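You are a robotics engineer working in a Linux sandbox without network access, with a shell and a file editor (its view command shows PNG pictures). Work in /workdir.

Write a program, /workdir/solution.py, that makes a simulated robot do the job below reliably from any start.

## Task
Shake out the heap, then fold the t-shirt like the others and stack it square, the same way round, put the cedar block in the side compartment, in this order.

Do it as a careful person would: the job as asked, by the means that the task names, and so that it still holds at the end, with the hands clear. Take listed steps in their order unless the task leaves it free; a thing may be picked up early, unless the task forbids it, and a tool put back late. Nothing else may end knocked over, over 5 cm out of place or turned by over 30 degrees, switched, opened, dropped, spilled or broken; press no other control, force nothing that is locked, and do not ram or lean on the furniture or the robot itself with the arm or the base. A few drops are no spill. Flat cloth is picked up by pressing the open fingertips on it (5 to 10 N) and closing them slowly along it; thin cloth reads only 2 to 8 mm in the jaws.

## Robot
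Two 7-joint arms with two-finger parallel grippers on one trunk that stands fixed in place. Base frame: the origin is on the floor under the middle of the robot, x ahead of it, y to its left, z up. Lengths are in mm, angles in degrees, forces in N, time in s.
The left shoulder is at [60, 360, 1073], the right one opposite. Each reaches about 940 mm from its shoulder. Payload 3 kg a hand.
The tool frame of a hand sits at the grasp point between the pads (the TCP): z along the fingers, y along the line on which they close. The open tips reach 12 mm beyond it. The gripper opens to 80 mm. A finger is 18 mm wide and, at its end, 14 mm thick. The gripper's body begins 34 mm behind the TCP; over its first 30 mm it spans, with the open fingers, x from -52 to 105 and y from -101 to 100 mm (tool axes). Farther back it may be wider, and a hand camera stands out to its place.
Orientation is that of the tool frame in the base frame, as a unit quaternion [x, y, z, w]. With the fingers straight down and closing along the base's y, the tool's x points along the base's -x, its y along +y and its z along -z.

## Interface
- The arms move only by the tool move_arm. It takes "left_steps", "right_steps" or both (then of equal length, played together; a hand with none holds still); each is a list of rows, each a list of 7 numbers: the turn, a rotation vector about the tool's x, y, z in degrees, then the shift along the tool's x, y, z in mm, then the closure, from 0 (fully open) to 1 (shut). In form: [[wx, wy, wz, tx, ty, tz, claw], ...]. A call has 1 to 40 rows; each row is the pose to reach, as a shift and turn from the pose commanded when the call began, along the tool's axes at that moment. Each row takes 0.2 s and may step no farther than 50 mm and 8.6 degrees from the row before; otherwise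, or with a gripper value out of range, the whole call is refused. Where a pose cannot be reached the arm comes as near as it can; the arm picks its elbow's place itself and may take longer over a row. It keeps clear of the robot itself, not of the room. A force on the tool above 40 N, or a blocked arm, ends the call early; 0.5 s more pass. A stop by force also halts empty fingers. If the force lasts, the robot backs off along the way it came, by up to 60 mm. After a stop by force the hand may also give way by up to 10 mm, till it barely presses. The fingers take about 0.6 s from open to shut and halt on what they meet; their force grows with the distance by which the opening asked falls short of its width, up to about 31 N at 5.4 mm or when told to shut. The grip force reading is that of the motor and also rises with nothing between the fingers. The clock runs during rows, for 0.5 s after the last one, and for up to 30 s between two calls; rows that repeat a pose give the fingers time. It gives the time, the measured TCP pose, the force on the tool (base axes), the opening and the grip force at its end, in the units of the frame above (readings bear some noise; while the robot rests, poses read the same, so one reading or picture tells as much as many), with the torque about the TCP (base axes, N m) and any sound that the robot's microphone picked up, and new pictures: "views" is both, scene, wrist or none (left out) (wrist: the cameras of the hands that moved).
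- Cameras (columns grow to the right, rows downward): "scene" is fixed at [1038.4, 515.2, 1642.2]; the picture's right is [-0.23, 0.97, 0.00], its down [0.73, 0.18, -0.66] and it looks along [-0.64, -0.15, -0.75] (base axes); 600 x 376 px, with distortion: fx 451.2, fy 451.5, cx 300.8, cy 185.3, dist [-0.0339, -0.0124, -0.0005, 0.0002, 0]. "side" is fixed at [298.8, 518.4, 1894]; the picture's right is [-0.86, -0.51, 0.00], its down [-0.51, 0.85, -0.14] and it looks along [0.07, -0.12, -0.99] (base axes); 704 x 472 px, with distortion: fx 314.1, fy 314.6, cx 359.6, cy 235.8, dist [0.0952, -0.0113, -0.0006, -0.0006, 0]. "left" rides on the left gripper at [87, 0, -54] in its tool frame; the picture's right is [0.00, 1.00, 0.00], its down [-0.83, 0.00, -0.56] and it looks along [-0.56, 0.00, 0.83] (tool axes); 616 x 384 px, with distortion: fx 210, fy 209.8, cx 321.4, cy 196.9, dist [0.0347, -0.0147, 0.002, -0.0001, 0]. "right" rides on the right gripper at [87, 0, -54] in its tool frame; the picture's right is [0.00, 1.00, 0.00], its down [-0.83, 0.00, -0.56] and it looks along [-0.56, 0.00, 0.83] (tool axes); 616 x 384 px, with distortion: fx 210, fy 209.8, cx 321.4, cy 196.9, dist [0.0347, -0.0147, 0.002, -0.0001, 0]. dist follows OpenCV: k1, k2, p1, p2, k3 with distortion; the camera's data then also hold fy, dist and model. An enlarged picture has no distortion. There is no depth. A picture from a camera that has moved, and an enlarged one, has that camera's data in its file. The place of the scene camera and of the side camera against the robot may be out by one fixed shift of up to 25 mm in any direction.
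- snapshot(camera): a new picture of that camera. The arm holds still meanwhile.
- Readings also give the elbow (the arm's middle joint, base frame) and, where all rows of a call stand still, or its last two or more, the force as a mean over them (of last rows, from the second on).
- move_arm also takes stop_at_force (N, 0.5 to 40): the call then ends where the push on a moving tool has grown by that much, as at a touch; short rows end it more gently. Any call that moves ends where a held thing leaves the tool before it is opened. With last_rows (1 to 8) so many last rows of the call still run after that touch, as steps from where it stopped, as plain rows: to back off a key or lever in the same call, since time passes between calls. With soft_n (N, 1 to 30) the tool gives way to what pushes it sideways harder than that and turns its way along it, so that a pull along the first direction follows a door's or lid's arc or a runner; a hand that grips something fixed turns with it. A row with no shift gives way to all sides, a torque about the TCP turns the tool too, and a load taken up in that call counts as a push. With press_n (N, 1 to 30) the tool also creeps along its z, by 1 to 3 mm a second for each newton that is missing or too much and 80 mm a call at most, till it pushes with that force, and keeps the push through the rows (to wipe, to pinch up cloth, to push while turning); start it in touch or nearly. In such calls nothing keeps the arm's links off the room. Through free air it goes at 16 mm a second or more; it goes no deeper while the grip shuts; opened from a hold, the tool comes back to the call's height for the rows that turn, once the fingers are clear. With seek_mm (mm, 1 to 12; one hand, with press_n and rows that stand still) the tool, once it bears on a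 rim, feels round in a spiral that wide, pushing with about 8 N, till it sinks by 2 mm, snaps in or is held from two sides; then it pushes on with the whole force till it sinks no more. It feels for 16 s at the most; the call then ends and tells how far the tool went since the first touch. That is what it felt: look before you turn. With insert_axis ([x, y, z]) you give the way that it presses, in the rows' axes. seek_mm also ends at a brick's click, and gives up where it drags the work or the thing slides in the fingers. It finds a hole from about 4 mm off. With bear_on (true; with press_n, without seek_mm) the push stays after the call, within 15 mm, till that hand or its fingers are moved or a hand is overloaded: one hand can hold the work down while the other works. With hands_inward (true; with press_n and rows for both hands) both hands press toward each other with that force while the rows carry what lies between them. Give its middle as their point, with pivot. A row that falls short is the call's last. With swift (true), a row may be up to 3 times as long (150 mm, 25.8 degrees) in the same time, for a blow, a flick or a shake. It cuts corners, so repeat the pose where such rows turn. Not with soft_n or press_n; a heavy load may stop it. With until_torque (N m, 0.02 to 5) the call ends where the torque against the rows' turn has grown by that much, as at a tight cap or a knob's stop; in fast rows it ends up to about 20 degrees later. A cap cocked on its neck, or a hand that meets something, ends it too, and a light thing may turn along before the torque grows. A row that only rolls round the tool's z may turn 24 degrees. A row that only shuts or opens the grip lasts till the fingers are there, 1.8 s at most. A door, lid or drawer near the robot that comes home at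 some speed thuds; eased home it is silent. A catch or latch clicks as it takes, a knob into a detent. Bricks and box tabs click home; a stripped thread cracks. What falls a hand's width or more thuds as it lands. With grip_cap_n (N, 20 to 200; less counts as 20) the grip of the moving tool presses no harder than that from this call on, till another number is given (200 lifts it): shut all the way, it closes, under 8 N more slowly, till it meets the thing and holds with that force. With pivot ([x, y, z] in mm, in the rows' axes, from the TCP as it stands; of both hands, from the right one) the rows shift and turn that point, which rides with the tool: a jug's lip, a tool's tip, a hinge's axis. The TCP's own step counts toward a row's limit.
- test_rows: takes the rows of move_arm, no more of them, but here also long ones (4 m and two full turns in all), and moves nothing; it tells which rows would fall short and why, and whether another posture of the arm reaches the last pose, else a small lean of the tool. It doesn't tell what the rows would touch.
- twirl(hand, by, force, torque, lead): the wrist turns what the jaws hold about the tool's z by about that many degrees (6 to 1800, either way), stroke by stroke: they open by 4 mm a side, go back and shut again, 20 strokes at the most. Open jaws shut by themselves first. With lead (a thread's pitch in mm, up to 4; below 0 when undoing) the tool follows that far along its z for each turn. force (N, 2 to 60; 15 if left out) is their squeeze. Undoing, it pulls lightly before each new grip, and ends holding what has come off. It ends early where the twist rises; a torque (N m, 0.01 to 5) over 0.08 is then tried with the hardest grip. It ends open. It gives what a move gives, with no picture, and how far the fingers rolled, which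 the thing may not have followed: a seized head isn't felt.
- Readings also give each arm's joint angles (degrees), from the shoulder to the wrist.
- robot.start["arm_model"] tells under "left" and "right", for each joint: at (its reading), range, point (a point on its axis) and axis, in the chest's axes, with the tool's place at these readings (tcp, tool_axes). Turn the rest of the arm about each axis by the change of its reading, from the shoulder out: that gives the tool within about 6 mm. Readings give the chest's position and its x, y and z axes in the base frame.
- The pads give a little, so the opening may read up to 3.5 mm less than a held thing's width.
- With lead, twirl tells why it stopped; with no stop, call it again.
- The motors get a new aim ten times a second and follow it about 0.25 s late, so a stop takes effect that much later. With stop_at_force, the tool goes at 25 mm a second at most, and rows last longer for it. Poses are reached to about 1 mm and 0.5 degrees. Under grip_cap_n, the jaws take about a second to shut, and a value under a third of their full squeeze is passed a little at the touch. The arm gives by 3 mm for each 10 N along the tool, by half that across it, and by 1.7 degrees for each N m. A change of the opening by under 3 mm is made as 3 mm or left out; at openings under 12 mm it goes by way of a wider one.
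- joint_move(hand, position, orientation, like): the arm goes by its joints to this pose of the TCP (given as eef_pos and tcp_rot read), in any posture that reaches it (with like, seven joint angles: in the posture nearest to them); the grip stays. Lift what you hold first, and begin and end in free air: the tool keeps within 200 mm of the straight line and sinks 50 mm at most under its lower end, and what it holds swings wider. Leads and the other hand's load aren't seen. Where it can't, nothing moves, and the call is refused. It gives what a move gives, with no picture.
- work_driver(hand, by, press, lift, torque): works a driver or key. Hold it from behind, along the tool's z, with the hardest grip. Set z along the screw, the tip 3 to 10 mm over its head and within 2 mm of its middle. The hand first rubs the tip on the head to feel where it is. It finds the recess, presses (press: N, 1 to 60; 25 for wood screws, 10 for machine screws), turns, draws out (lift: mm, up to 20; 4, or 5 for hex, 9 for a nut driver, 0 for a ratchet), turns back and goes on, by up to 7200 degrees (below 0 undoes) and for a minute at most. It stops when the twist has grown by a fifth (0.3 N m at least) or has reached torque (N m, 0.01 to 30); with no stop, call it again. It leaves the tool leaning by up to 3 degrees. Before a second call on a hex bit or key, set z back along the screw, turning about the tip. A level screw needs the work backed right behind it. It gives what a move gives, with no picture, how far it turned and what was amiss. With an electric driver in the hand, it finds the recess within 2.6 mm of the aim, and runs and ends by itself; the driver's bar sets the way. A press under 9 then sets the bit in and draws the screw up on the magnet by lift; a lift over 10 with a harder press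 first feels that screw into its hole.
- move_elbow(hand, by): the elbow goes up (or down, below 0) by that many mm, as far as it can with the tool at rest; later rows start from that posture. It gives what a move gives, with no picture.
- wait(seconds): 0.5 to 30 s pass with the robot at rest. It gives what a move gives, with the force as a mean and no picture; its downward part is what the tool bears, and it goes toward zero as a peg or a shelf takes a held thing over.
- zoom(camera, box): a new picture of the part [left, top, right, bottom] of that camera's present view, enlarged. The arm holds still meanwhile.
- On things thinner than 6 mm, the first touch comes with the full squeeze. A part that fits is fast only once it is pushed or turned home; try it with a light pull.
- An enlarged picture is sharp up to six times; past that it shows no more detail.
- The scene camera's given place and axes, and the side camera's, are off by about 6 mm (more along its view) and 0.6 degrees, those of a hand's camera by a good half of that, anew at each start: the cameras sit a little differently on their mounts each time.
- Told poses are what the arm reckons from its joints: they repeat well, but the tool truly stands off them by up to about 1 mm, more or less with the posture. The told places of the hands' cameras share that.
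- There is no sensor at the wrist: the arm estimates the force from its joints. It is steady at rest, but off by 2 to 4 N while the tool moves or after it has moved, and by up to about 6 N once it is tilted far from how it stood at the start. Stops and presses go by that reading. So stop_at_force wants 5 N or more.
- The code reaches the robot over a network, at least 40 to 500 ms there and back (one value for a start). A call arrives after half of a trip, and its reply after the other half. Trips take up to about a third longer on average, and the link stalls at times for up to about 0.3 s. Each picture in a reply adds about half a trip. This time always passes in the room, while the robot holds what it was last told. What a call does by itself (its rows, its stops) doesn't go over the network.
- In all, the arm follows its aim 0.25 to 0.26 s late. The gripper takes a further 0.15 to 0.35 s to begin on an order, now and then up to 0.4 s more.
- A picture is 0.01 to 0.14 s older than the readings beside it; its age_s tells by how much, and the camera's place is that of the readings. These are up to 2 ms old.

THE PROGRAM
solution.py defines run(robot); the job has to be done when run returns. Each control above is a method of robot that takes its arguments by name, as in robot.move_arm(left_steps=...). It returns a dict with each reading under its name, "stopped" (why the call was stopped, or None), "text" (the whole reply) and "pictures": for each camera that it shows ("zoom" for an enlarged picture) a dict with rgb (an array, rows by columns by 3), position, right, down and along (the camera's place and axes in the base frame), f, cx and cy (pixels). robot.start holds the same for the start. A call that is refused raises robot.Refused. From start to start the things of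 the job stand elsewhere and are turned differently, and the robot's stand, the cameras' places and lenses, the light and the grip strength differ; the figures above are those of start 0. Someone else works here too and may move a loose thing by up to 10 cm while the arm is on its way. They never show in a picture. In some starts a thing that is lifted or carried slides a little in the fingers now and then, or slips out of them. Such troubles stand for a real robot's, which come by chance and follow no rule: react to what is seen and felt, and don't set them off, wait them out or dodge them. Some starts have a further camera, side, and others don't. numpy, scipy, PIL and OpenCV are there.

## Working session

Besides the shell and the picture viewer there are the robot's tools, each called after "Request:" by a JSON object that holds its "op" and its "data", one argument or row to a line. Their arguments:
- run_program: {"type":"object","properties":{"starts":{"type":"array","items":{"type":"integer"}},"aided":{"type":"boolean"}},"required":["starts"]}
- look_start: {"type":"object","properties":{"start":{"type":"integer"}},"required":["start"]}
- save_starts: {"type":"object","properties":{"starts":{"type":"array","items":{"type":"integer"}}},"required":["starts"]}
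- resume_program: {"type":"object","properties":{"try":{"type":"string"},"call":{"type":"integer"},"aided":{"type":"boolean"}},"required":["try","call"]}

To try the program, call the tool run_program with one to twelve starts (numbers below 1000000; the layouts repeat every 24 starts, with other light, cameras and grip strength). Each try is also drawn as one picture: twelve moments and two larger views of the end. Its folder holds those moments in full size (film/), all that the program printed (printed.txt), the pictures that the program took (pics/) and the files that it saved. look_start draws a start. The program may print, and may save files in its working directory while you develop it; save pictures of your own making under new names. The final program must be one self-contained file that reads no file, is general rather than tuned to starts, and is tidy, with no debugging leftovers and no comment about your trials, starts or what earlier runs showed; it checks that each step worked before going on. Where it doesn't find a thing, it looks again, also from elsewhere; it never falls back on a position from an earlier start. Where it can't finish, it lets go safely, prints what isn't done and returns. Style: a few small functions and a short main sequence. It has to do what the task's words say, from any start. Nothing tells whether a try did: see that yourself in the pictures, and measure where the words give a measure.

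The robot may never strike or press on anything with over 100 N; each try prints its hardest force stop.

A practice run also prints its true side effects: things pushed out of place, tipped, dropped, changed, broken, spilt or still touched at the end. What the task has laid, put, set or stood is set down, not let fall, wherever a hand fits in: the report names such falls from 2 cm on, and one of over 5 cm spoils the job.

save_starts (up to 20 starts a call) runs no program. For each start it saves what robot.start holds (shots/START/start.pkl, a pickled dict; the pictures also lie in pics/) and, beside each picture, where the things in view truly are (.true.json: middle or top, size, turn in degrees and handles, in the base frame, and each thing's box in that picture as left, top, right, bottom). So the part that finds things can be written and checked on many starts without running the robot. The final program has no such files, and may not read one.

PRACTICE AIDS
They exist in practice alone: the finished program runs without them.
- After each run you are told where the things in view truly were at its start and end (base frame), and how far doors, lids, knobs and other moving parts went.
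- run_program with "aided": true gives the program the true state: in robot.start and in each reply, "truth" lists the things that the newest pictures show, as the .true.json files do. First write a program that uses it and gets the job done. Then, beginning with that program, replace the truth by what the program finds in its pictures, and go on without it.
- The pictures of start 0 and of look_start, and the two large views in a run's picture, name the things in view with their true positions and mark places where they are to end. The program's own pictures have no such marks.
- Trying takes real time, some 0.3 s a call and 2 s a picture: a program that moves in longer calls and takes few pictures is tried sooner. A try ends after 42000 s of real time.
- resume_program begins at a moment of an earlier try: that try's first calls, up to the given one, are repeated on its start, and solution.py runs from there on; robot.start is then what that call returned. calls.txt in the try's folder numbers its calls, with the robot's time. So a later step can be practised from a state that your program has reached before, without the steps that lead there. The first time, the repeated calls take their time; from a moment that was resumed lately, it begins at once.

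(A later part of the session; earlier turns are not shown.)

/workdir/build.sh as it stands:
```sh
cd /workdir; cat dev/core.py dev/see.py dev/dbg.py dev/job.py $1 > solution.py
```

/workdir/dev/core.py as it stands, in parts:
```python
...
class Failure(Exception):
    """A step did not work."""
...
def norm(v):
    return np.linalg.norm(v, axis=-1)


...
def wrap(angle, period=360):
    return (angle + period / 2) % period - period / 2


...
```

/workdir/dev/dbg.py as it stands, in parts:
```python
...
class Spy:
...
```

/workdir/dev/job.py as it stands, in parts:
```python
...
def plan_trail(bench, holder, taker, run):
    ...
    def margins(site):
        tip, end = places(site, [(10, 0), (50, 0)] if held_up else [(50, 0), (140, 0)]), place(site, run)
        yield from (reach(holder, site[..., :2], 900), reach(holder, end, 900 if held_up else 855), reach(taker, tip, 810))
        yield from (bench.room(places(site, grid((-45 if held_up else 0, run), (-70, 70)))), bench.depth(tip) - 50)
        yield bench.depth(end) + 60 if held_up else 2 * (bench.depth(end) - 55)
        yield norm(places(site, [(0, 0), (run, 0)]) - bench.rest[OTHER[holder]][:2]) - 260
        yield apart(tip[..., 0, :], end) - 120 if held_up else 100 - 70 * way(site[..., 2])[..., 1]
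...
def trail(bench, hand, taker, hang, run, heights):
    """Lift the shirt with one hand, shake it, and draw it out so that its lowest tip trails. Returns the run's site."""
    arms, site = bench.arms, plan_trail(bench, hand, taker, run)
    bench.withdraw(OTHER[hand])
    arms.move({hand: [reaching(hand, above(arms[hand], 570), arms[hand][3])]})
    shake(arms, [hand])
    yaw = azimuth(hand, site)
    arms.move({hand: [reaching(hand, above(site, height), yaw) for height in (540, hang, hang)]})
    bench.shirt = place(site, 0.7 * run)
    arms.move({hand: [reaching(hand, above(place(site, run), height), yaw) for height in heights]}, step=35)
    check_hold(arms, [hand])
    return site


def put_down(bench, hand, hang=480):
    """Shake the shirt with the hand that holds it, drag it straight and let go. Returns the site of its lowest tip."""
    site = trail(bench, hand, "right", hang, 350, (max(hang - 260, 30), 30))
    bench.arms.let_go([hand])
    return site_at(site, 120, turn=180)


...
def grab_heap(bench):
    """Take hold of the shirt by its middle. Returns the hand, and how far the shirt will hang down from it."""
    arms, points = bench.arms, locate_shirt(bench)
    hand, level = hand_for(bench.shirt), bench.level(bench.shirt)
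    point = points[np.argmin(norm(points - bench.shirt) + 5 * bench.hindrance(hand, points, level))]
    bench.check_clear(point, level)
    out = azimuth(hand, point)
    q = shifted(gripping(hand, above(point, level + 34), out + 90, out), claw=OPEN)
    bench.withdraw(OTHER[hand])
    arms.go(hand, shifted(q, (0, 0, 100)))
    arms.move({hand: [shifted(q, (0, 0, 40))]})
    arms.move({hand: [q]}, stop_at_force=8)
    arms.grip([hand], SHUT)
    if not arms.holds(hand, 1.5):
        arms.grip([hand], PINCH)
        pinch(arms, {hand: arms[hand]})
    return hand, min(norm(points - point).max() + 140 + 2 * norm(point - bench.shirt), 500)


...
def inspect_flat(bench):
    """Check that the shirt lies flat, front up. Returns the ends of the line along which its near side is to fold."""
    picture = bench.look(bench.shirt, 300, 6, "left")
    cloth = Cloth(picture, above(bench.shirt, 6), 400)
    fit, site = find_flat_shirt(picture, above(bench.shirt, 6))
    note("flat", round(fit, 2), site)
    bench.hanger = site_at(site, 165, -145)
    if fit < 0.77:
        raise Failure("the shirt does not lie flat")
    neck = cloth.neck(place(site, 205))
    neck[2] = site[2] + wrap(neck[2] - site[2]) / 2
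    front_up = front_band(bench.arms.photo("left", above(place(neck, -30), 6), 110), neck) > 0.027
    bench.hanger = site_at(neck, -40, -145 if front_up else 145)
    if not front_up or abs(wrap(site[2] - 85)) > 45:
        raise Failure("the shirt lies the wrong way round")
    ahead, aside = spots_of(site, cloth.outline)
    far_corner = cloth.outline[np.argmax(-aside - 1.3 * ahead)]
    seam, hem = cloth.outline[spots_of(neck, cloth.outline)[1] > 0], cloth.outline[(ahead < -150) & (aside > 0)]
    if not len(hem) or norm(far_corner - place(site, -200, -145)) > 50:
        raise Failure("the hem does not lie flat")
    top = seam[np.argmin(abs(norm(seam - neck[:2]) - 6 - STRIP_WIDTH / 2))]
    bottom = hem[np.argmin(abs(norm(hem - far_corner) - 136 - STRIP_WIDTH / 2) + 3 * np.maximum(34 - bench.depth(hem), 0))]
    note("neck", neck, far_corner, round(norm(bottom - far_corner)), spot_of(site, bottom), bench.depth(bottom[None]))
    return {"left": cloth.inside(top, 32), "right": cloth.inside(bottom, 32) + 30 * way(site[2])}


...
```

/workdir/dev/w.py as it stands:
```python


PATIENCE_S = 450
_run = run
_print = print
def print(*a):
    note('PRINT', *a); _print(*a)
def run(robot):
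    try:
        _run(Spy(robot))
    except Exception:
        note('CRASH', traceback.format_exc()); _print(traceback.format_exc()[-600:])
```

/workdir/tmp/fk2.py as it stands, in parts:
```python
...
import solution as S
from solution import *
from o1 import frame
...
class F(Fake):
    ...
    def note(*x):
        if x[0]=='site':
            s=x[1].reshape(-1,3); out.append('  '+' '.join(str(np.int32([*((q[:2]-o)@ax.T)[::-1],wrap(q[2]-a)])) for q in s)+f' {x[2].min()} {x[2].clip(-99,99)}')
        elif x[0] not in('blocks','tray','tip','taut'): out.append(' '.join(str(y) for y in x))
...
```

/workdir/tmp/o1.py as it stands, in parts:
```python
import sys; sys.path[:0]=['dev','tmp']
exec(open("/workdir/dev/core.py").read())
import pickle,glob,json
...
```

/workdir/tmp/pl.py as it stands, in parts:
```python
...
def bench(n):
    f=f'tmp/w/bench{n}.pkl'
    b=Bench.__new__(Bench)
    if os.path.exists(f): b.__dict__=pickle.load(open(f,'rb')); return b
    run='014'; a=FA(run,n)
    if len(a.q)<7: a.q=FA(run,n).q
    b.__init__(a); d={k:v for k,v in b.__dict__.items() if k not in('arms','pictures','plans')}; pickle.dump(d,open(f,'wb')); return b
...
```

View /workdir/tmp/a.png

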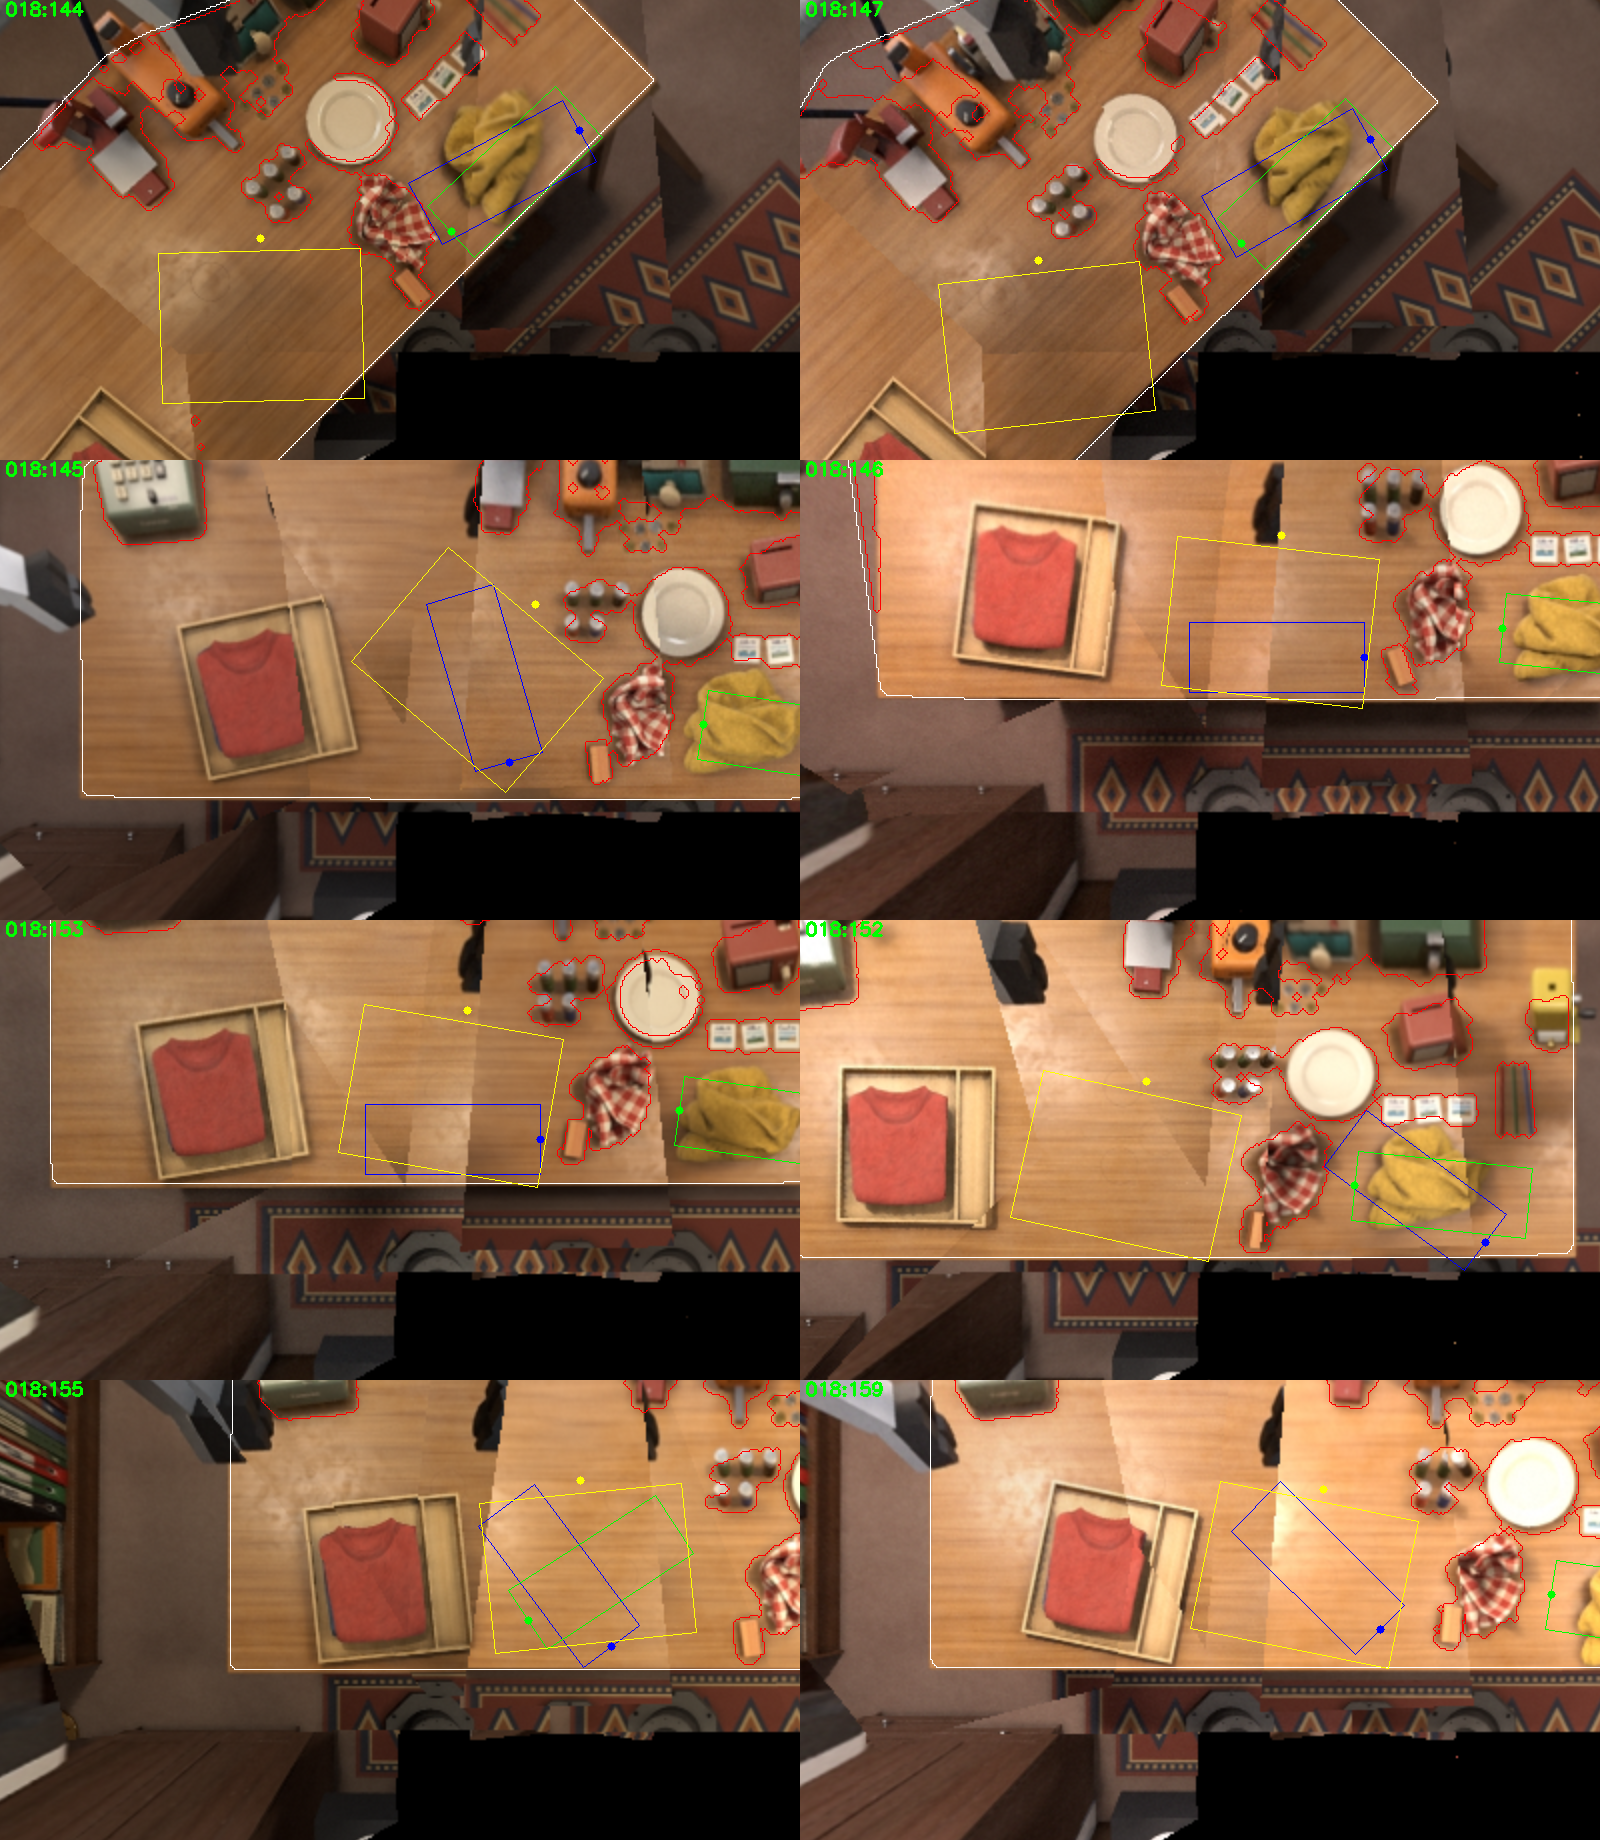

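```bash
cd /workdir; cat > tmp/ed.py <<'E'
def sub(f,a,b,n=1):
    s=open(f).read(); assert s.count(a)==n,(f,a,s.count(a)); open(f,'w').write(s.replace(a,b))
def cut(f,a,b,new):
    s=open(f).read(); i=s.index(a); j=s.index(b,i); open(f,'w').write(s[:i]+new+s[j:])
C,S,J='/workdir/dev/core.py','/workdir/dev/see.py','/workdir/dev/job.py'
E
python - <<'E'
exec(open('/workdir/tmp/ed.py').read())
sub(J,'900 if held_up else 855','900 if held_up else 880')
sub(J,'def put_down(bench, hand, hang=480)','def put_down(bench, hand, hang=515)')
sub(J,'for height in (540, hang, hang)','for height in (565, hang, hang)')
sub(J,'abs(wrap(site[2] - 85)) > 45','abs(wrap(site[2] - 80)) > 52')
sub(J,'2 * norm(point - bench.shirt), 500)','2 * norm(point - bench.shirt), 515)')
E
cat > dev/w19.py <<'E'


PATIENCE_S = 620
_run = run
_print = print
_inspect_stack = inspect_stack
FORCED = []
def inspect_stack(bench, pile):
    _inspect_stack(bench, pile)
    note('STACK OK', bench.arms.reply['time'])
    if not FORCED and bench.arms.reply['time'] < 360:
        FORCED.append(1)
        raise Failure('forced')
def stow_block(bench):
    pass
def print(*a):
    note('PRINT', *a); _print(*a)
def run(robot):
    try:
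        _run(Spy(robot))
    except Exception:
        note('CRASH', traceback.format_exc()); _print(traceback.format_exc()[-600:])
E
sh build.sh dev/w.py; python tmp/pm.py 018:144 018:147 018:152 2>&1 | cut -c1-150 | tail -12; (python tmp/fk2.py 96 2>&1 | tail -14 | cut -c1-150) 
```

```text
018:144
    site [818.5 -58.9 118.4] [ 33 222  -2   4  -2 162 108  38]
    site [620.8 184.8 -45. ] [118  19  14  23  19  22 759 150]
    site [ 603.2  578.9 -178.4] [ 76 -11  71   0  19 109 245  -7  -6]
018:147
    site [588.2 223.9 -46.4] [165  18  21  19  26  31 139 151]
    site [597.3 206.2 -45.1] [119  33  21  36  23  35 717 150]
    site [559.2 622.9 186.4] [ 67 -32  54  -7  14  97 213 -19 -10]
018:152
    site [ 434.3 -271.5   53.2] [150 199  44   7  10 370  14  44]
    site [547.5  -9.3 -95.5] [221  74 139  59  80  71 619 170]
    site [ 757.9  407.3 -192.7] [138  40 135  20  49 186 107  33  24]
bench [ 82.2 875.3 320.5] [ 54.5 887.6 412.4] [780.9 123.6] [509. 282.  40.]
  [-313   37   -5] [ 108  184 -152] -20 [  4 -20  35  91  99  99  25  99  99   4  99  99  99  99  99  -4  13  -6 -14  38]
  [-553    8   68] -2 [30 99 -1  8 -2 99 99 39]
  [-336  116 -114] 56 [58 67 83 67 56 73 99 99]
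  [215 231 -56] 50 [99 50 99 59 99 69 99]
  [  0 352 125] -12 [ 99 -12  55   0  22  99  99  -9  -5]
flat 0.8 [ 447.9  567.3 -274.2]
neck [ 464.3  776.2 -274.2] [582.  350.9] 193 [-205.    43.1] [34.]
strip [646.4 105.2  45. ] neck [226.   0.] 0 [[-89, -89, -89, -89, -89, -89, -89], [89, 89, 89, 89, 89, 89, 89]]
  [ 108  184 -153] -13 [  2  99  99  99  99  99  -6  12  -5 -13  37]
stack [-113.4  -94.1] [111.8  92.4] [225.1 186.5] misfit 4 bulge 2 [[-92, -92, -92, -92, -92], [90, 90, 90, 90, 90]]
collar 0
route ('left', array([133.5, 755.3, 410.5]), 5)
PRINT 96 I sim 224 cpu 22 worst [ 705  104 -142   96]
```

```bash
cd /workdir; sh build.sh dev/w19.py; sed -i 's/^from solution import \*/from solution import *\nfrom builtins import print/' tmp/fk2.py; python tmp/fk2.py 101 2>&1 | tail -32 | cut -c1-150; TAUT=420 timeout 400 python tmp/fk2.py 104 2>&1 | head -24 | cut -c1-170
```

```text
Beginning the shirt again: forced.
101 C sim 388 cpu 22 worst [ 714  104 -153   69]
bench [781.2 635.2 281. ] [766.3 661.3 372.9] [ 700.7 -380.6] [614.  -50.5 170. ]
  [ 41 133  15] [ 342   73 -122] -10 [  2   9  99  21  99  99  82  15  99   7  99  99  99  17   9  56  99  99 -10  43]
  [-300  150  -97] 61 [99 99 99 61 76 72 99 99]
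  [236  81 -52] 35 [37 41 99 35 36 99 99 99]
  [157  69 -13] 83 [90 99 99 83 99 99 83]
  [119 348 171] 25 [48 38 99 28 51 99 82 99 25]
flat 0.8 [729.9 194.2  81.5]
neck [761.  401.   81.2] [847.3 -31.7] 219 [-205.5   69. ] [79.3]
strip [672.6  88.   15.4] neck [226.   -0.2] 0 [[-89, -89, -89, -89, -89, -89, -89], [89, 89, 89, 89, 89, 89, 89]]
  [ 340   72 -122] -8 [ 4 99 99 99 16  6 56 99 99 -8 43]
stack [-113.   -93.8] [112.1  92.2] [225.  186.1] misfit 4 bulge 2 [[-92, -92, -92, -92, -92], [90, 90, 90, 90, 90]]
collar -1
STACK OK 180.9000000000001
AGAIN forced ['Traceback (most recent call last):', '    return inspect_stack(bench, pile)', "    raise Failure('forced')"]
PRINT Beginning the shirt again: forced.
  [-37  88  89] 30 [99 99 35 39 38 75 99 30]
  [236  81 -52] 35 [37 41 99 35 36 99 99 99]
  [157  69 -13] 83 [90 99 99 83 99 99 83]
  [119 348 171] 25 [48 38 99 28 51 99 82 99 25]
flat 0.8 [729.9 194.2  81.5]
neck [761.  401.   81.2] [847.3 -31.7] 219 [-205.5   69. ] [79.3]
strip [672.6  88.   15.4] neck [226.   -0.2] 0 [[-89, -89, -89, -89, -89, -89, -89], [89, 89, 89, 89, 89, 89, 89]]
  [ 340   72 -122] -8 [ 4 99 99 99 16  6 56 99 99 -8 43]
stack [-113.   -93.8] [112.1  92.2] [225.  186.1] misfit 4 bulge 2 [[-92, -92, -92, -92, -92], [90, 90, 90, 90, 90]]
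collar -1
STACK OK 372.39999999999975
route ('left', array([744.4, 509.9, 371. ]), 5)
Beginning the shirt again: both hem corners came up together.
Beginning the shirt again: both hem corners came up together.
Beginning the shirt again: both hem corners came up together.
Beginning the shirt again: both hem corners came up together.
Beginning the shirt again: both hem corners came up together.
Beginning the shirt again: both hem corners came up together.
Beginning the shirt again: both hem corners came up together.
The t-shirt is not folded and stacked neatly: both hem corners came up together.
104 B sim 650 cpu 35 worst [705 297 -92  51]
bench [622.2 867.8 269. ] [612.5 898.5 360. ] [ 553.  -136.3] [460. 191. 170.]
  [-489  120   67] [ 127   80 -119] -20 [ -2  28  98  99  99 -20  99  99 -16  24  99  99  99  99  63  99  34  40  24  31]
  [-299  141  -95] 61 [99 68 99 61 82 91 99 99]
  [-346  125  -92] 63 [99 69 99 63 77 99 99 99]
  [202 119 -29] 76 [99 99 99 76 99 99 99]
  [120 347 169] 24 [99 35 99 24 56 99 99 34 30]
AGAIN both hem corners came up together ['  File "/workdir/solution.py", line 1139, in stack_shirt', '    ~~~~~~~~^^^^^^^', '    raise Failure("both hem corners came up t
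PRINT Beginning the shirt again: both hem corners came up together.
  [-578   28   56] 11 [99 99 35 13 11 99 15 42]
  [-346  125  -92] 63 [99 69 99 63 77 99 99 99]
  [202 119 -29] 76 [99 99 99 76 99 99 99]
  [120 347 169] 24 [99 35 99 24 56 99 99 34 30]
AGAIN both hem corners came up together ['  File "/workdir/solution.py", line 1139, in stack_shirt', '    ~~~~~~~~^^^^^^^', '    raise Failure("both hem corners came up t
PRINT Beginning the shirt again: both hem corners came up together.
  [-578   28   56] 11 [99 99 35 13 11 99 15 42]
```

```bash
cd /workdir && wc -l dev/core.py dev/see.py dev/job.py dev/dbg.py dev/w19.py solution.py && cat dev/core.py
```

```text
   317 dev/core.py
   218 dev/see.py
   698 dev/job.py
    30 dev/dbg.py
    22 dev/w19.py
  1285 solution.py
  2570 total
"""Shake out a t-shirt, fold it, stack it on the pile and put the cedar block away.

Lengths are in mm and angles in degrees, in the base frame; heights count from the table top.
A hand's pose is the vector [x, y, z, yaw, lean_x, lean_y, claw]: yaw is the heading in which its
camera looks, and the lean is the level direction in which its fingers point, times their angle
from straight down. A site is [x, y, heading]; a spot is (ahead, leftward) from a site.
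"""
from contextlib import suppress

import cv2
import numpy as np
from scipy import ndimage
from scipy.spatial.transform import Rotation

TABLE = 780.0
TRAY_HEIGHT, TRAY_FLOOR, TRAY_WALL, COMPARTMENT = 22, 5, 146, 113
PILE_HEIGHT, FOLDED_SIZE = 46, np.array([229, 189])
BLOCK = (70, 34, 22)
DIAGONAL, SLEEVE_SPAN = 483, 450
STRIP_WIDTH, FOLD_LINE, LAYING = 166, 226, (121, -86)
LIFT_GAP, LIFT_TILT, LIFT_SKEW = 106, 14, -2
STRIP_AREA, TRAY_AREA = ((-200, 226), (-88, 88)), ((-150, 155), (-150, 150))
PATIENCE_S = 750

HANDS = ("left", "right")
SIDE = {"left": 1, "right": -1}
OTHER = {"left": "right", "right": "left"}
SHOULDER = {h: np.array([60.0, 360.0 * SIDE[h], 1073.0]) for h in HANDS}
MAX_SPAN = 706.0
CAMERA = np.array([87, 0, -54])
HAND_CORNERS = np.array([[x, y, z] for x, w, z in ((-32, 101, -34), (32, 101, -34), (105, 30, -38), (-52, 25, -34))
                         for y in (-w, w)], float)
OPEN, WIDE, PINCH, LOOSE, SHUT = 0.0, 0.15, 0.5, 0.7, 1.0


class Failure(Exception):
    """A step did not work."""


# ---------------------------------------------------------------- geometry

def norm(v):
    return np.linalg.norm(v, axis=-1)


def unit(v):
    return np.asarray(v, float) / np.maximum(norm(v), 1e-9)[..., None]


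def way(angle):
    return np.stack([np.cos(np.radians(angle)), np.sin(np.radians(angle))], -1)


def heading(v):
    return np.degrees(np.arctan2(v[1], v[0]))


def wrap(angle, period=360):
    return (angle + period / 2) % period - period / 2


def above(xy, height):
    return np.array([xy[0], xy[1], TABLE + height])


def places(site, spots):
    """Where a list of spots lies, for one site or for many."""
    spots, angle = np.asarray(spots, float), site[..., 2:]
    return site[..., None, :2] + spots[:, :1] * way(angle) + spots[:, 1:] * way(angle + 90)


def place(site, ahead, aside=0):
    return places(site, [(ahead, aside)])[..., 0, :]


def site_at(site, ahead, aside=0, turn=0):
    return np.concatenate([place(site, ahead, aside), site[..., 2:] + turn], -1)


def spots_of(site, points):
    """(ahead, leftward) of a list of points, from one site or from many."""
    offset = points - site[..., None, :2]
    return [(offset * way(site[..., 2:] + turn)).sum(-1) for turn in (0, 90)]


def spot_of(site, point):
    return np.ravel(spots_of(site, point[None, :2]))


def grid(ahead, aside):
    aheads, asides = (np.linspace(*ends, int(np.ptp(ends) / 30) + 2) for ends in (ahead, aside))
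    return [(a, b) for a in aheads for b in asides]


def outside(site, ahead, aside, points):
    """How far points lie outside a rectangle of spots."""
    a, b = spots_of(site, points)
    return np.max([min(ahead) - a, a - max(ahead), min(aside) - b, b - max(aside)], 0)


# ---------------------------------------------------------------- poses

def pose(point, yaw, lean=(0, 0), claw=OPEN):
    return np.array([*point, yaw, *lean, claw], float)


def shifted(q, by=(0, 0, 0), claw=None):
    return pose(q[:3] + by, q[3], q[4:6], q[6] if claw is None else claw)


def rotation(q):
    lean = cv2.Rodrigues(np.radians([q[5], -q[4], 0.0]))[0]
    (c, s) = way(q[3])
    return lean @ np.array([[-c, -s, 0], [-s, c, 0], [0, 0, -1]])


def radius(hand, point):
    return norm(np.asarray(point)[..., :2] - SHOULDER[hand][:2])


def azimuth(hand, point):
    return heading(point[:2] - SHOULDER[hand][:2])


def span(hand, q):
    """Distance from the shoulder to the wrist's middle."""
    fingers = rotation(q)[:, 2]
    flange = q[:3] - 207 * fingers - SHOULDER[hand]
    along = flange @ fingers
    return np.hypot(along, norm(flange - along * fingers) - 88)


def feasible_yaw(hand, point, yaw):
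    """The nearest yaw that the last joint allows."""
    out = azimuth(hand, point)
    return out + SIDE[hand] * np.clip(SIDE[hand] * (yaw - out), -180, 90)


def posture(hand, q):
    """Joint angles that reach about this pose with the elbow straight up."""
    fingers = rotation(q)[:, 2]
    flange = q[:3] - 207 * fingers - SHOULDER[hand]
    tilt = q[4:6] @ unit(flange[:2])
    wrist = np.array([norm(flange[:2]), flange[2]]) - 88 * way(tilt)
    far = np.clip(norm(wrist), 200, 718)
    upper = 75.4 - heading(wrist) - np.degrees(np.arccos((far ** 2 - 47624) / (653.2 * far)))
    elbow = 206.8 - np.degrees(np.arccos((260960 - far ** 2) / 256577))
    return [-SIDE[hand] * heading(flange), upper, 0, elbow, 0, 180 - upper - elbow + tilt,
            SIDE[hand] * (q[3] - azimuth(hand, q))]


def reaching(hand, point, yaw, floor=0, lean=(0, 0)):
    """The holding pose at a point that leans outward no more than it must, drawn in if it is too far off."""
    out = way(azimuth(hand, point))
    for pull in range(0, 400, 5):
        for angle in range(3, int(45 + (point[2] - TABLE) / 6), 3):
            q = pose(point - [*(out * pull), 0], feasible_yaw(hand, point, yaw), lean + out * angle, SHUT)
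            q[2] = max(q[2], TABLE + floor + 8 - (HAND_CORNERS @ rotation(q)[2]).min())
            if span(hand, q) < MAX_SPAN:
                return q
    raise Failure("a place is out of reach")


def gripping(hand, point, closing, yaw_wish, twist=90, tilts=range(-36, 25, 3)):
    """The pose whose fingertips come down level at a point and close along a heading, give or take a twist."""
    options = []
    for off in range(-twist, twist + 1, 10):
        for yaw in wrap(closing + 90, 180) + off + np.arange(-360, 361, 180):
            for tilt in tilts if abs(feasible_yaw(hand, point, yaw) - yaw) < 10 else ():
                q = pose(point, yaw, way(yaw) * tilt, PINCH)
                strain = max(span(hand, q) - MAX_SPAN, 0)
                if strain < 12:
                    options.append((2 * abs(off) + abs(tilt) + 0.4 * abs(wrap(yaw - yaw_wish)) + 5 * strain, q))
    if not options:
        raise Failure("a place to grip is out of reach")
    return min(options, key=lambda option: option[0])[1]


def viewing(hand, target, height, yaw=None):
    """The pose whose camera looks at a point from as nearly overhead as the arm reaches."""
    out = way(azimuth(hand, target))
    yaw = azimuth(hand, target) if yaw is None else feasible_yaw(hand, target, yaw)
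    for back in range(int(min(radius(hand, target) - 400, 0)), 900, 15):
        q = pose((0, 0, 0), yaw, out * np.degrees(np.arctan2(back, height)) - 21 * way(yaw))
        q[:3] = target + [*(-out * back), height] - rotation(q) @ CAMERA
        if span(hand, q) < MAX_SPAN - 15:
            return q
    raise Failure("a place is too far off to look at")


# ---------------------------------------------------------------- motion

def rows_between(start, stop, step):
    """Rows from one pose of each hand to another; they are short where a hand comes down near the table."""
    change, shares = stop - start, np.linspace(0, 1, 100)
    size = np.maximum(norm(change[:, :3]), 5.7 * (abs(change[:, 3]) + norm(change[:, 4:6])) * min(step / 30, 1)).max()
    low = np.maximum(TABLE + 75 - start[:, 2] - shares[:, None] * change[:, 2], 0).max(1)
    count = shares * size / step + (np.maximum.accumulate(low) - low[0]) / 25
    rows = start + np.interp(np.linspace(0, count[-1], int(count[-1]) + 2)[1:], count, shares)[:, None, None] * change
    rows[:, :, 6] = stop[:, 6]
    return list(rows)


class Arms:
    """The robot, moved through lists of poses."""

    def __init__(self, robot):
        self.robot, self.reply = robot, robot.start
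        self.claw = dict.fromkeys(HANDS, OPEN)
        self.lens = {h: self.photo(h) for h in HANDS}

    def call(self, control, **arguments):
        try:
            return getattr(self.robot, control)(**arguments)
        except self.robot.Refused as refusal:
            raise Failure(refusal) from None

    def __getitem__(self, hand):
        """The hand's measured pose."""
        point = np.array(self.reply[hand + "_eef_pos"], float)
        axes = Rotation.from_quat(self.reply[hand + "_tcp_rot"]).as_matrix()
        lean = unit(axes[:2, 2]) * np.degrees(np.arctan2(norm(axes[:2, 2]), -axes[2, 2]))
        upright = rotation(pose(point, 0, lean)).T @ axes
        guess = azimuth(hand, point) + SIDE[hand] * self.reply[hand + "_joint angles"][6]
        return pose(point, guess + wrap(-heading(upright[:, 0]) - guess), lean, self.claw[hand])

    def opening(self, hand):
        return self.reply[hand + "_opening"]

    def holds(self, hand, least=0.35):
        return self.claw[hand] == SHUT and self.opening(hand) > least

    def grip(self, hands, claw):
        """Open or shut the fingers and move nothing else."""
        self.reply = self.call("move_arm", **{h + "_steps": [[0, 0, 0, 0, 0, 0, claw]] for h in hands})
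        self.claw.update(dict.fromkeys(hands, claw))

    def play(self, paths, **options):
        """Run equally long lists of up to 40 poses, one a row. Returns why they were stopped, if so."""
        steps = {}
        for hand, path in paths.items():
            now = self[hand]
            axes = rotation(now)
            steps[hand + "_steps"] = [[*Rotation.from_matrix(axes.T @ rotation(q)).as_rotvec(degrees=True).tolist(),
                                       *((q[:3] - now[:3]) @ axes).tolist(), float(q[6])] for q in path]
        self.reply = self.call("move_arm", **steps, **options)
        self.claw.update({hand: path[-1][6] for hand, path in paths.items()})
        return self.reply["stopped"]

    def part_elbows(self):
        """If the arms have just been in each other's way, swing the elbows outward. Returns whether they were."""
        cramped = "other arm" in self.reply["text"]
        for hand in HANDS if cramped else ():
            aside = SIDE[hand] * spot_of(np.array([*SHOULDER[hand][:2], azimuth(hand, self[hand])]), np.array(self.reply[hand + "_elbow"]))[1]
            note("elbow", hand, round(aside))
            if aside < 130:
                with suppress(Failure):
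                    self.reply = self.call("move_elbow", hand=hand, by=-25)
        return cramped

    def move(self, goals, step=45.0, **options):
        """Take each hand through its list of poses, all in step. Returns True if a touch ended the move."""
        hands = list(goals)
        stops = np.stack([goals[h] for h in hands], 1)
        if step > 48:
            options["swift"] = True
        for _ in range(6):
            rows, legs = [np.array([self[h] for h in hands])], []
            for leg, stop in enumerate(stops):
                rows += rows_between(rows[-1], stop, step)
                legs += [leg] * (len(rows) - 1 - len(legs))
            rows = np.array(rows[1:41])
            stopped = self.play(dict(zip(hands, rows.swapaxes(0, 1))), **options)
            if not self.part_elbows() and stopped:
                if "stop_at_force" in options:
                    return True
                raise Failure(stopped)
            miss = norm(np.concatenate([rows, stops[-1:]])[:, :, :4] - [self[h][:4] for h in hands]).max(1)
            if miss[-1] < 10 and len(legs) <= 40:
                return False
            stops = stops[legs[np.argmin(miss[:-1])]:]
        raise Failure("an arm could not get where it was to go")

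    def go(self, hand, q):
        """Take an empty hand to a pose in free air, by the joints if it has to turn far or its elbow has sunk."""
        if self[hand][2] < TABLE + 100:
            self.move({hand: [shifted(self[hand], (0, 0, 100))]})
        joints = self.reply[hand + "_joint angles"]
        if abs(q[3] - self[hand][3]) > 70 or abs(joints[2] * np.sin(np.radians(joints[1]))) > 12:
            with suppress(Failure):
                self.reply = self.call("joint_move", hand=hand, position=q[:3].tolist(), like=[float(a) for a in posture(hand, q)],
                                       orientation=Rotation.from_matrix(rotation(q)).as_quat().tolist())
                if norm(self[hand][:3] - q[:3]) < 10 and self.claw[hand] == q[6]:
                    return
        self.move({hand: [q]}, step=90)

    def let_go(self, hands):
        """Open the fingers a little, and fully once they are clear."""
        self.grip(hands, LOOSE)
        clear = {h: shifted(self[h], (0, 0, 15) - 45 * rotation(self[h])[:, 2]) for h in hands}
        with suppress(Failure):
            self.move({h: [q, shifted(q, (0, 0, 70), OPEN)] for h, q in clear.items()})

    def photo(self, hand, centre=None, size=0):
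        """A picture from a hand's camera, enlarged round a circle if one is given."""
        if centre is None:
            return self.call("snapshot", camera=hand)["pictures"][hand]
        q = self[hand]
        axes = rotation(q)
        camera = dict(self.lens[hand], position=q[:3] + axes @ CAMERA,
                      right=axes[:, 1], down=axes @ [-0.83, 0, -0.56], along=axes @ [-0.56, 0, 0.83])
        pixels = project(camera, [centre + [*(way(a) * size), 0] for a in range(0, 360, 30)])
        frame = np.array(camera["rgb"].shape[1::-1])
        half = frame * np.clip((np.ptp(pixels, axis=0) / frame).max(), 0.17, 1) / 2
        middle = np.clip((pixels.min(0) + pixels.max(0)) / 2, half, frame - half)
        box = np.round([*(middle - half), *(middle + half)]).astype(int).tolist()
        return self.call("zoom", camera=hand, box=box)["pictures"]["zoom"]
```

```bash
cd /workdir && cat dev/see.py
```

```text
# ---------------------------------------------------------------- seeing

def project(picture, points):
    """Pixel places of points in a picture; far outside it for those behind the camera."""
    ray = np.asarray(points, float) - picture["position"]
    depth = np.maximum(ray @ picture["along"], 1e-3)
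    x, y = ray @ picture["right"] / depth, ray @ picture["down"] / depth
    k1, k2, p1, p2 = picture.get("dist", (0, 0, 0, 0))[:4]
    r = np.minimum(x * x + y * y, 3.2)
    gain = 1 + k1 * r + k2 * r * r
    x, y = x * gain + 2 * p1 * x * y + p2 * (r + 2 * x * x), y * gain + p1 * (r + 2 * y * y) + 2 * p2 * x * y
    return np.stack([picture["cx"] + picture["f"] * x, picture["cy"] + picture.get("fy", picture["f"]) * y], -1)


class Plan:
    """A picture seen square from above, on a level plane: columns run along x, rows along y."""

    def __init__(self, picture, centre, half_size, cell=2.0):
        counts = np.int32(np.ones(2) * half_size / cell)
        self.cell = cell
        self.xy = centre[:2] + cell * np.stack(np.meshgrid(*(np.arange(-n, n + 1) for n in counts)), -1)
        pixels = project(picture, np.dstack([self.xy, np.full(self.xy.shape[:2], centre[2])])).astype(np.float32)
        self.seen = ((pixels > 1) & (pixels < np.array(picture["rgb"].shape[1::-1]) - 2)).all(-1)
        self.rgb = np.float32(cv2.remap(picture["rgb"], pixels, None, cv2.INTER_LINEAR, borderMode=cv2.BORDER_REPLICATE))
        red, green, blue = np.moveaxis(cv2.GaussianBlur(self.rgb, (0, 0), 0.8) + 6, -1, 0)
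        self.tint = np.log(green * green / (red * blue))
        self.yellow = self.seen & (self.tint > 0.28) & (red >= green) & (red > 40)
        self.red = self.seen & (self.tint < -0.25) & (red > 1.45 * green)
        self.wood = (self.seen & (abs(self.tint - 0.04) < 0.22) & (red > 55) & (green > 1.02 * blue)
                     & (red > 1.08 * green) & (red < 2 * green))

    def shade(self, scale):
        """Brightness against the surroundings within so many mm."""
        log = np.log(self.rgb.mean(-1) + 6)
        return np.clip(log - cv2.GaussianBlur(log, (0, 0), scale / self.cell), -0.2, 0.2) * self.seen

    def edges(self):
        """How sharply the colour changes, as a share of itself in a mm."""
        log = cv2.GaussianBlur(np.log(self.rgb + 12), (0, 0), 0.7)
        return np.hypot(*np.gradient(log, axis=(0, 1))).max(-1) / self.cell

    def value(self, image, points):
        cells = (points - self.xy[0, 0]) / self.cell
        return ndimage.map_coordinates(image, [cells[..., 1], cells[..., 0]], order=1, mode="nearest")

    def mean(self, image, pattern, reach, angle):
        """The mean of an image round each cell, weighed by pattern(ahead, leftward), which reaches so many mm."""
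        cells = int(reach / self.cell)
        offsets = np.stack(np.meshgrid(*[np.arange(-cells, cells + 1) * self.cell] * 2), -1)
        weights = np.float32(pattern(offsets @ way(angle), offsets @ way(angle + 90)))
        return cv2.filter2D(np.float32(image), -1, weights / np.abs(weights).sum(), borderType=cv2.BORDER_CONSTANT)

    def match(self, score, angles, allowed):
        """The highest of the images score(angle) on the allowed cells, and its site."""
        best = (-np.inf, np.zeros(3))
        for angle in angles:
            scores = np.where(allowed, score(angle), -np.inf)
            at = np.unravel_index(np.argmax(scores), scores.shape)
            if scores[at] > best[0]:
                best = (scores[at], np.array([*self.xy[at], angle]))
        return best


def largest(mask, trim=1):
    """The largest patch of a mask, without specks."""
    labels, _ = ndimage.label(ndimage.binary_opening(mask, iterations=trim))
    return labels == 1 + np.argmax(np.bincount(labels.ravel(), minlength=2)[1:])


def convex_hull(mask):
    if not mask.any():
        raise Failure("the table is not to be seen")
    return cv2.fillConvexPoly(np.zeros(mask.shape, np.uint8), cv2.convexHull(cv2.findNonZero(np.uint8(mask))), 1) > 0


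def bare_wood(plan):
    """Where a picture shows bare table top: smooth wood that is brighter and warmer than the floor."""
    red, wood = plan.rgb[..., 0], plan.wood & (plan.edges() < 0.017)
    if wood.any():
        wood = ndimage.binary_opening(wood & (red > 0.6 * np.percentile(red[wood], 80)), iterations=2)
    labels, _ = ndimage.label(wood)
    size = np.bincount(labels.ravel())
    warmth = np.bincount(labels.ravel(), (wood * (red - plan.rgb[..., 2])).ravel()) / size
    return wood & (warmth > 0.62 * warmth[size > 2000].max())[labels]


def distance_inside(mask, cell):
    return (ndimage.distance_transform_edt(mask) - ndimage.distance_transform_edt(~mask)) * cell


def oblong(points, angle):
    """The site of the smallest rectangle round points, along the side that is nearest to a heading."""
    middle, _, turn = cv2.minAreaRect(np.float32(points))
    return np.array([*middle, angle + wrap(turn - angle, 90)])


def stripe(distance, width):
    """Weights for a stripe against its two sides."""
    return (1 - (distance / width) ** 2) * np.exp(-(distance / width) ** 2 / 2)


def collar_pattern(ahead, aside):
    """The darker, ribbed band of the front neckline, about the middle of the neck."""
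    slope = 104 * aside / 56 ** 2
    return -stripe((ahead + 50 - 52 * (aside / 56) ** 2) / np.hypot(1, slope), 7) * (ahead < -14)


def shirt_pattern(ahead, aside):
    """The body of a flat shirt, collar ahead, against its surroundings; the sleeves may lie anyhow."""
    top = 205 - 0.27 * abs(abs(aside) - 57)
    out = np.max([abs(aside) - 150, -200 - ahead, ahead - top], 0)
    sleeve = (abs(aside) > 150) & (ahead > 35) & (ahead < top)
    return np.where(out < 0, 1, np.where(sleeve, 0.1, -1.5 * (out < 45)))


def tray_pattern(ahead, aside):
    """The tray's bright rim and the wall of its side compartment, which lies ahead."""
    return (stripe(np.maximum(abs(ahead), abs(aside)) - TRAY_WALL, 4)
            + stripe(ahead - 2 * COMPARTMENT + TRAY_WALL, 4) * (abs(aside) < 135))


class Cloth:
    """The shirt as a picture shows it round a place."""

    def __init__(self, picture, centre, size):
        self.plan = plan = Plan(picture, centre, size, 1.5)
        self.mask = ndimage.binary_fill_holes(largest(plan.yellow, 3))
        if self.mask.sum() < 5500:
            raise Failure("the shirt is not where it was")
        edge = max(cv2.findContours(np.uint8(self.mask), cv2.RETR_EXTERNAL, cv2.CHAIN_APPROX_NONE)[0], key=len)[:, 0]
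        self.points, self.outline = plan.xy[self.mask], plan.xy[edge[:, 1], edge[:, 0]]

    def inside(self, point, size=28):
        """A place for the fingers just inside a point of the outline."""
        return self.points[norm(self.points - point) < size].mean(0)

    def neck(self, near):
        """The site between the two peaks of the collar, heading out of the notch that they flank."""
        hull, sites = np.sort(cv2.convexHull(np.float32(self.outline), returnPoints=False).ravel()), []
        for first, last in zip(hull, np.roll(hull, -1)):
            bay = np.roll(self.outline, -first, 0)[:(last - first) % len(self.outline) + 1]
            site = np.array([*(bay[0] + bay[-1]) / 2, heading(bay[-1] - bay[0]) + 90])
            if 65 < norm(bay[-1] - bay[0]) < 140 and spots_of(site, bay)[0].min() < -6 and norm(site[:2] - near) < 75:
                sites.append(site)
        if not sites:
            raise Failure("the collar does not show")
        return min(sites, key=lambda site: norm(site[:2] - near))

    def edges(self, site, stations):
        """How far to the right and left the shirt reaches at some distances ahead of a site."""
        ahead, aside = spots_of(site, self.points)
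        bands = [aside[abs(ahead - station) < 8] for station in stations]
        return np.array([np.percentile(band, (1, 99)) if len(band) else (0, 0) for band in bands])


def front_band(picture, neck):
    """How plainly the deep, dark neckline of a shirt's front shows behind the neck."""
    plan = Plan(picture, above(neck, 6), 120, 1.5)
    log = np.log(plan.rgb.mean(-1) + 6)
    dark = cv2.GaussianBlur(log, (0, 0), 2.7) - cv2.GaussianBlur(log, (0, 0), 0.8)
    arc = way(np.arange(-60, 61, 3))
    scores = [max(np.median(plan.value(dark, places(neck, arc * (-depth, width) + (0, shift))))
               for width in (40, 45, 50, 55) for shift in (-6, 0, 6)) for depth in range(42, 74, 2)]
    note("band", np.int32(1000 * np.array(scores)))
    return max(scores)


def find_collar(picture, near, angles, colour="yellow"):
    """How plainly a front neckline shows near a point, and its site."""
    plan = Plan(picture, near, 130, 1.5)
    image = plan.shade(15) * ndimage.binary_erosion(ndimage.binary_closing(getattr(plan, colour), iterations=3), iterations=4)
    return plan.match(lambda a: plan.mean(image, collar_pattern, 80, a), angles, norm(plan.xy - near[:2]) < 40)


def find_flat_shirt(picture, near):
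    """How well a flat shirt fits what lies round a point, from -1 to 1, and its site."""
    plan = Plan(picture, near, 420, 5)
    image = np.where(largest(plan.yellow), 1, -1)
    return plan.match(lambda a: plan.mean(image, shirt_pattern, 320, a), range(0, 360, 3), norm(plan.xy - near[:2]) < 120)


def find_tray(picture, near, angles):
    """The tray's site, heading for its side compartment."""
    plan = Plan(picture, above(near, TRAY_HEIGHT), 340)
    image = plan.shade(12)
    for _ in range(2):
        score, site = plan.match(lambda a: plan.mean(image, tray_pattern, 230, a), angles, norm(plan.xy - near[:2]) < 150)
        angles = site[2] + np.arange(-2, 2.1, 0.5)
    note("tray", round(score, 3), site)
    if score < 0.04:
        raise Failure("the tray is not where it was")
    return site


def find_pile(picture, tray):
    """The site of the pile's top shirt, heading for its collar."""
    plan = Plan(picture, above(tray, PILE_HEIGHT - 6), 240, 1.5)
    points = plan.xy[largest(plan.red, 3)]
    if len(points) < 9000:
        raise Failure("the pile is not on the tray")
    ends = [oblong(points, tray[2] + turn) for turn in (90, -90)]
    return max(ends, key=lambda end: find_collar(picture, above(place(end, 92), PILE_HEIGHT - 6), [end[2]], "red")[0])


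def find_block(plan, allowed, angles):
    """How much like the block the likest thing is, and its site: a reddish, wooden oblong with an edge all round."""
    edge, redness = np.minimum(plan.edges() * 25, 1), np.clip(-plan.tint, -0.2, 0.15)

    def score(angle):
        def mean(image, zone):
            return plan.mean(image, lambda a, b: zone(a, b, np.maximum(abs(a) - BLOCK[0] / 2, abs(b) - BLOCK[1] / 2)), 55, angle)
        sides = [mean(edge, lambda a, b, out: np.exp(-(out / 2.5) ** 2) * (norm(np.dstack([(a - x) / 30, (b - y) / 14])) < 1))
                 for x, y in ((45, 0), (-45, 0), (0, 17), (0, -17))]
        return ((np.min(sides, 0) + np.mean(sides, 0)) / 2 - 2 * mean(edge + ~plan.wood, lambda a, b, out: out < -6)
                + 3 * (mean(redness, lambda a, b, out: out < -3) - mean(redness, lambda a, b, out: abs(out - 9) < 5)))
    return plan.match(score, angles, allowed & (ndimage.distance_transform_edt(plan.wood) * plan.cell > 9))
```

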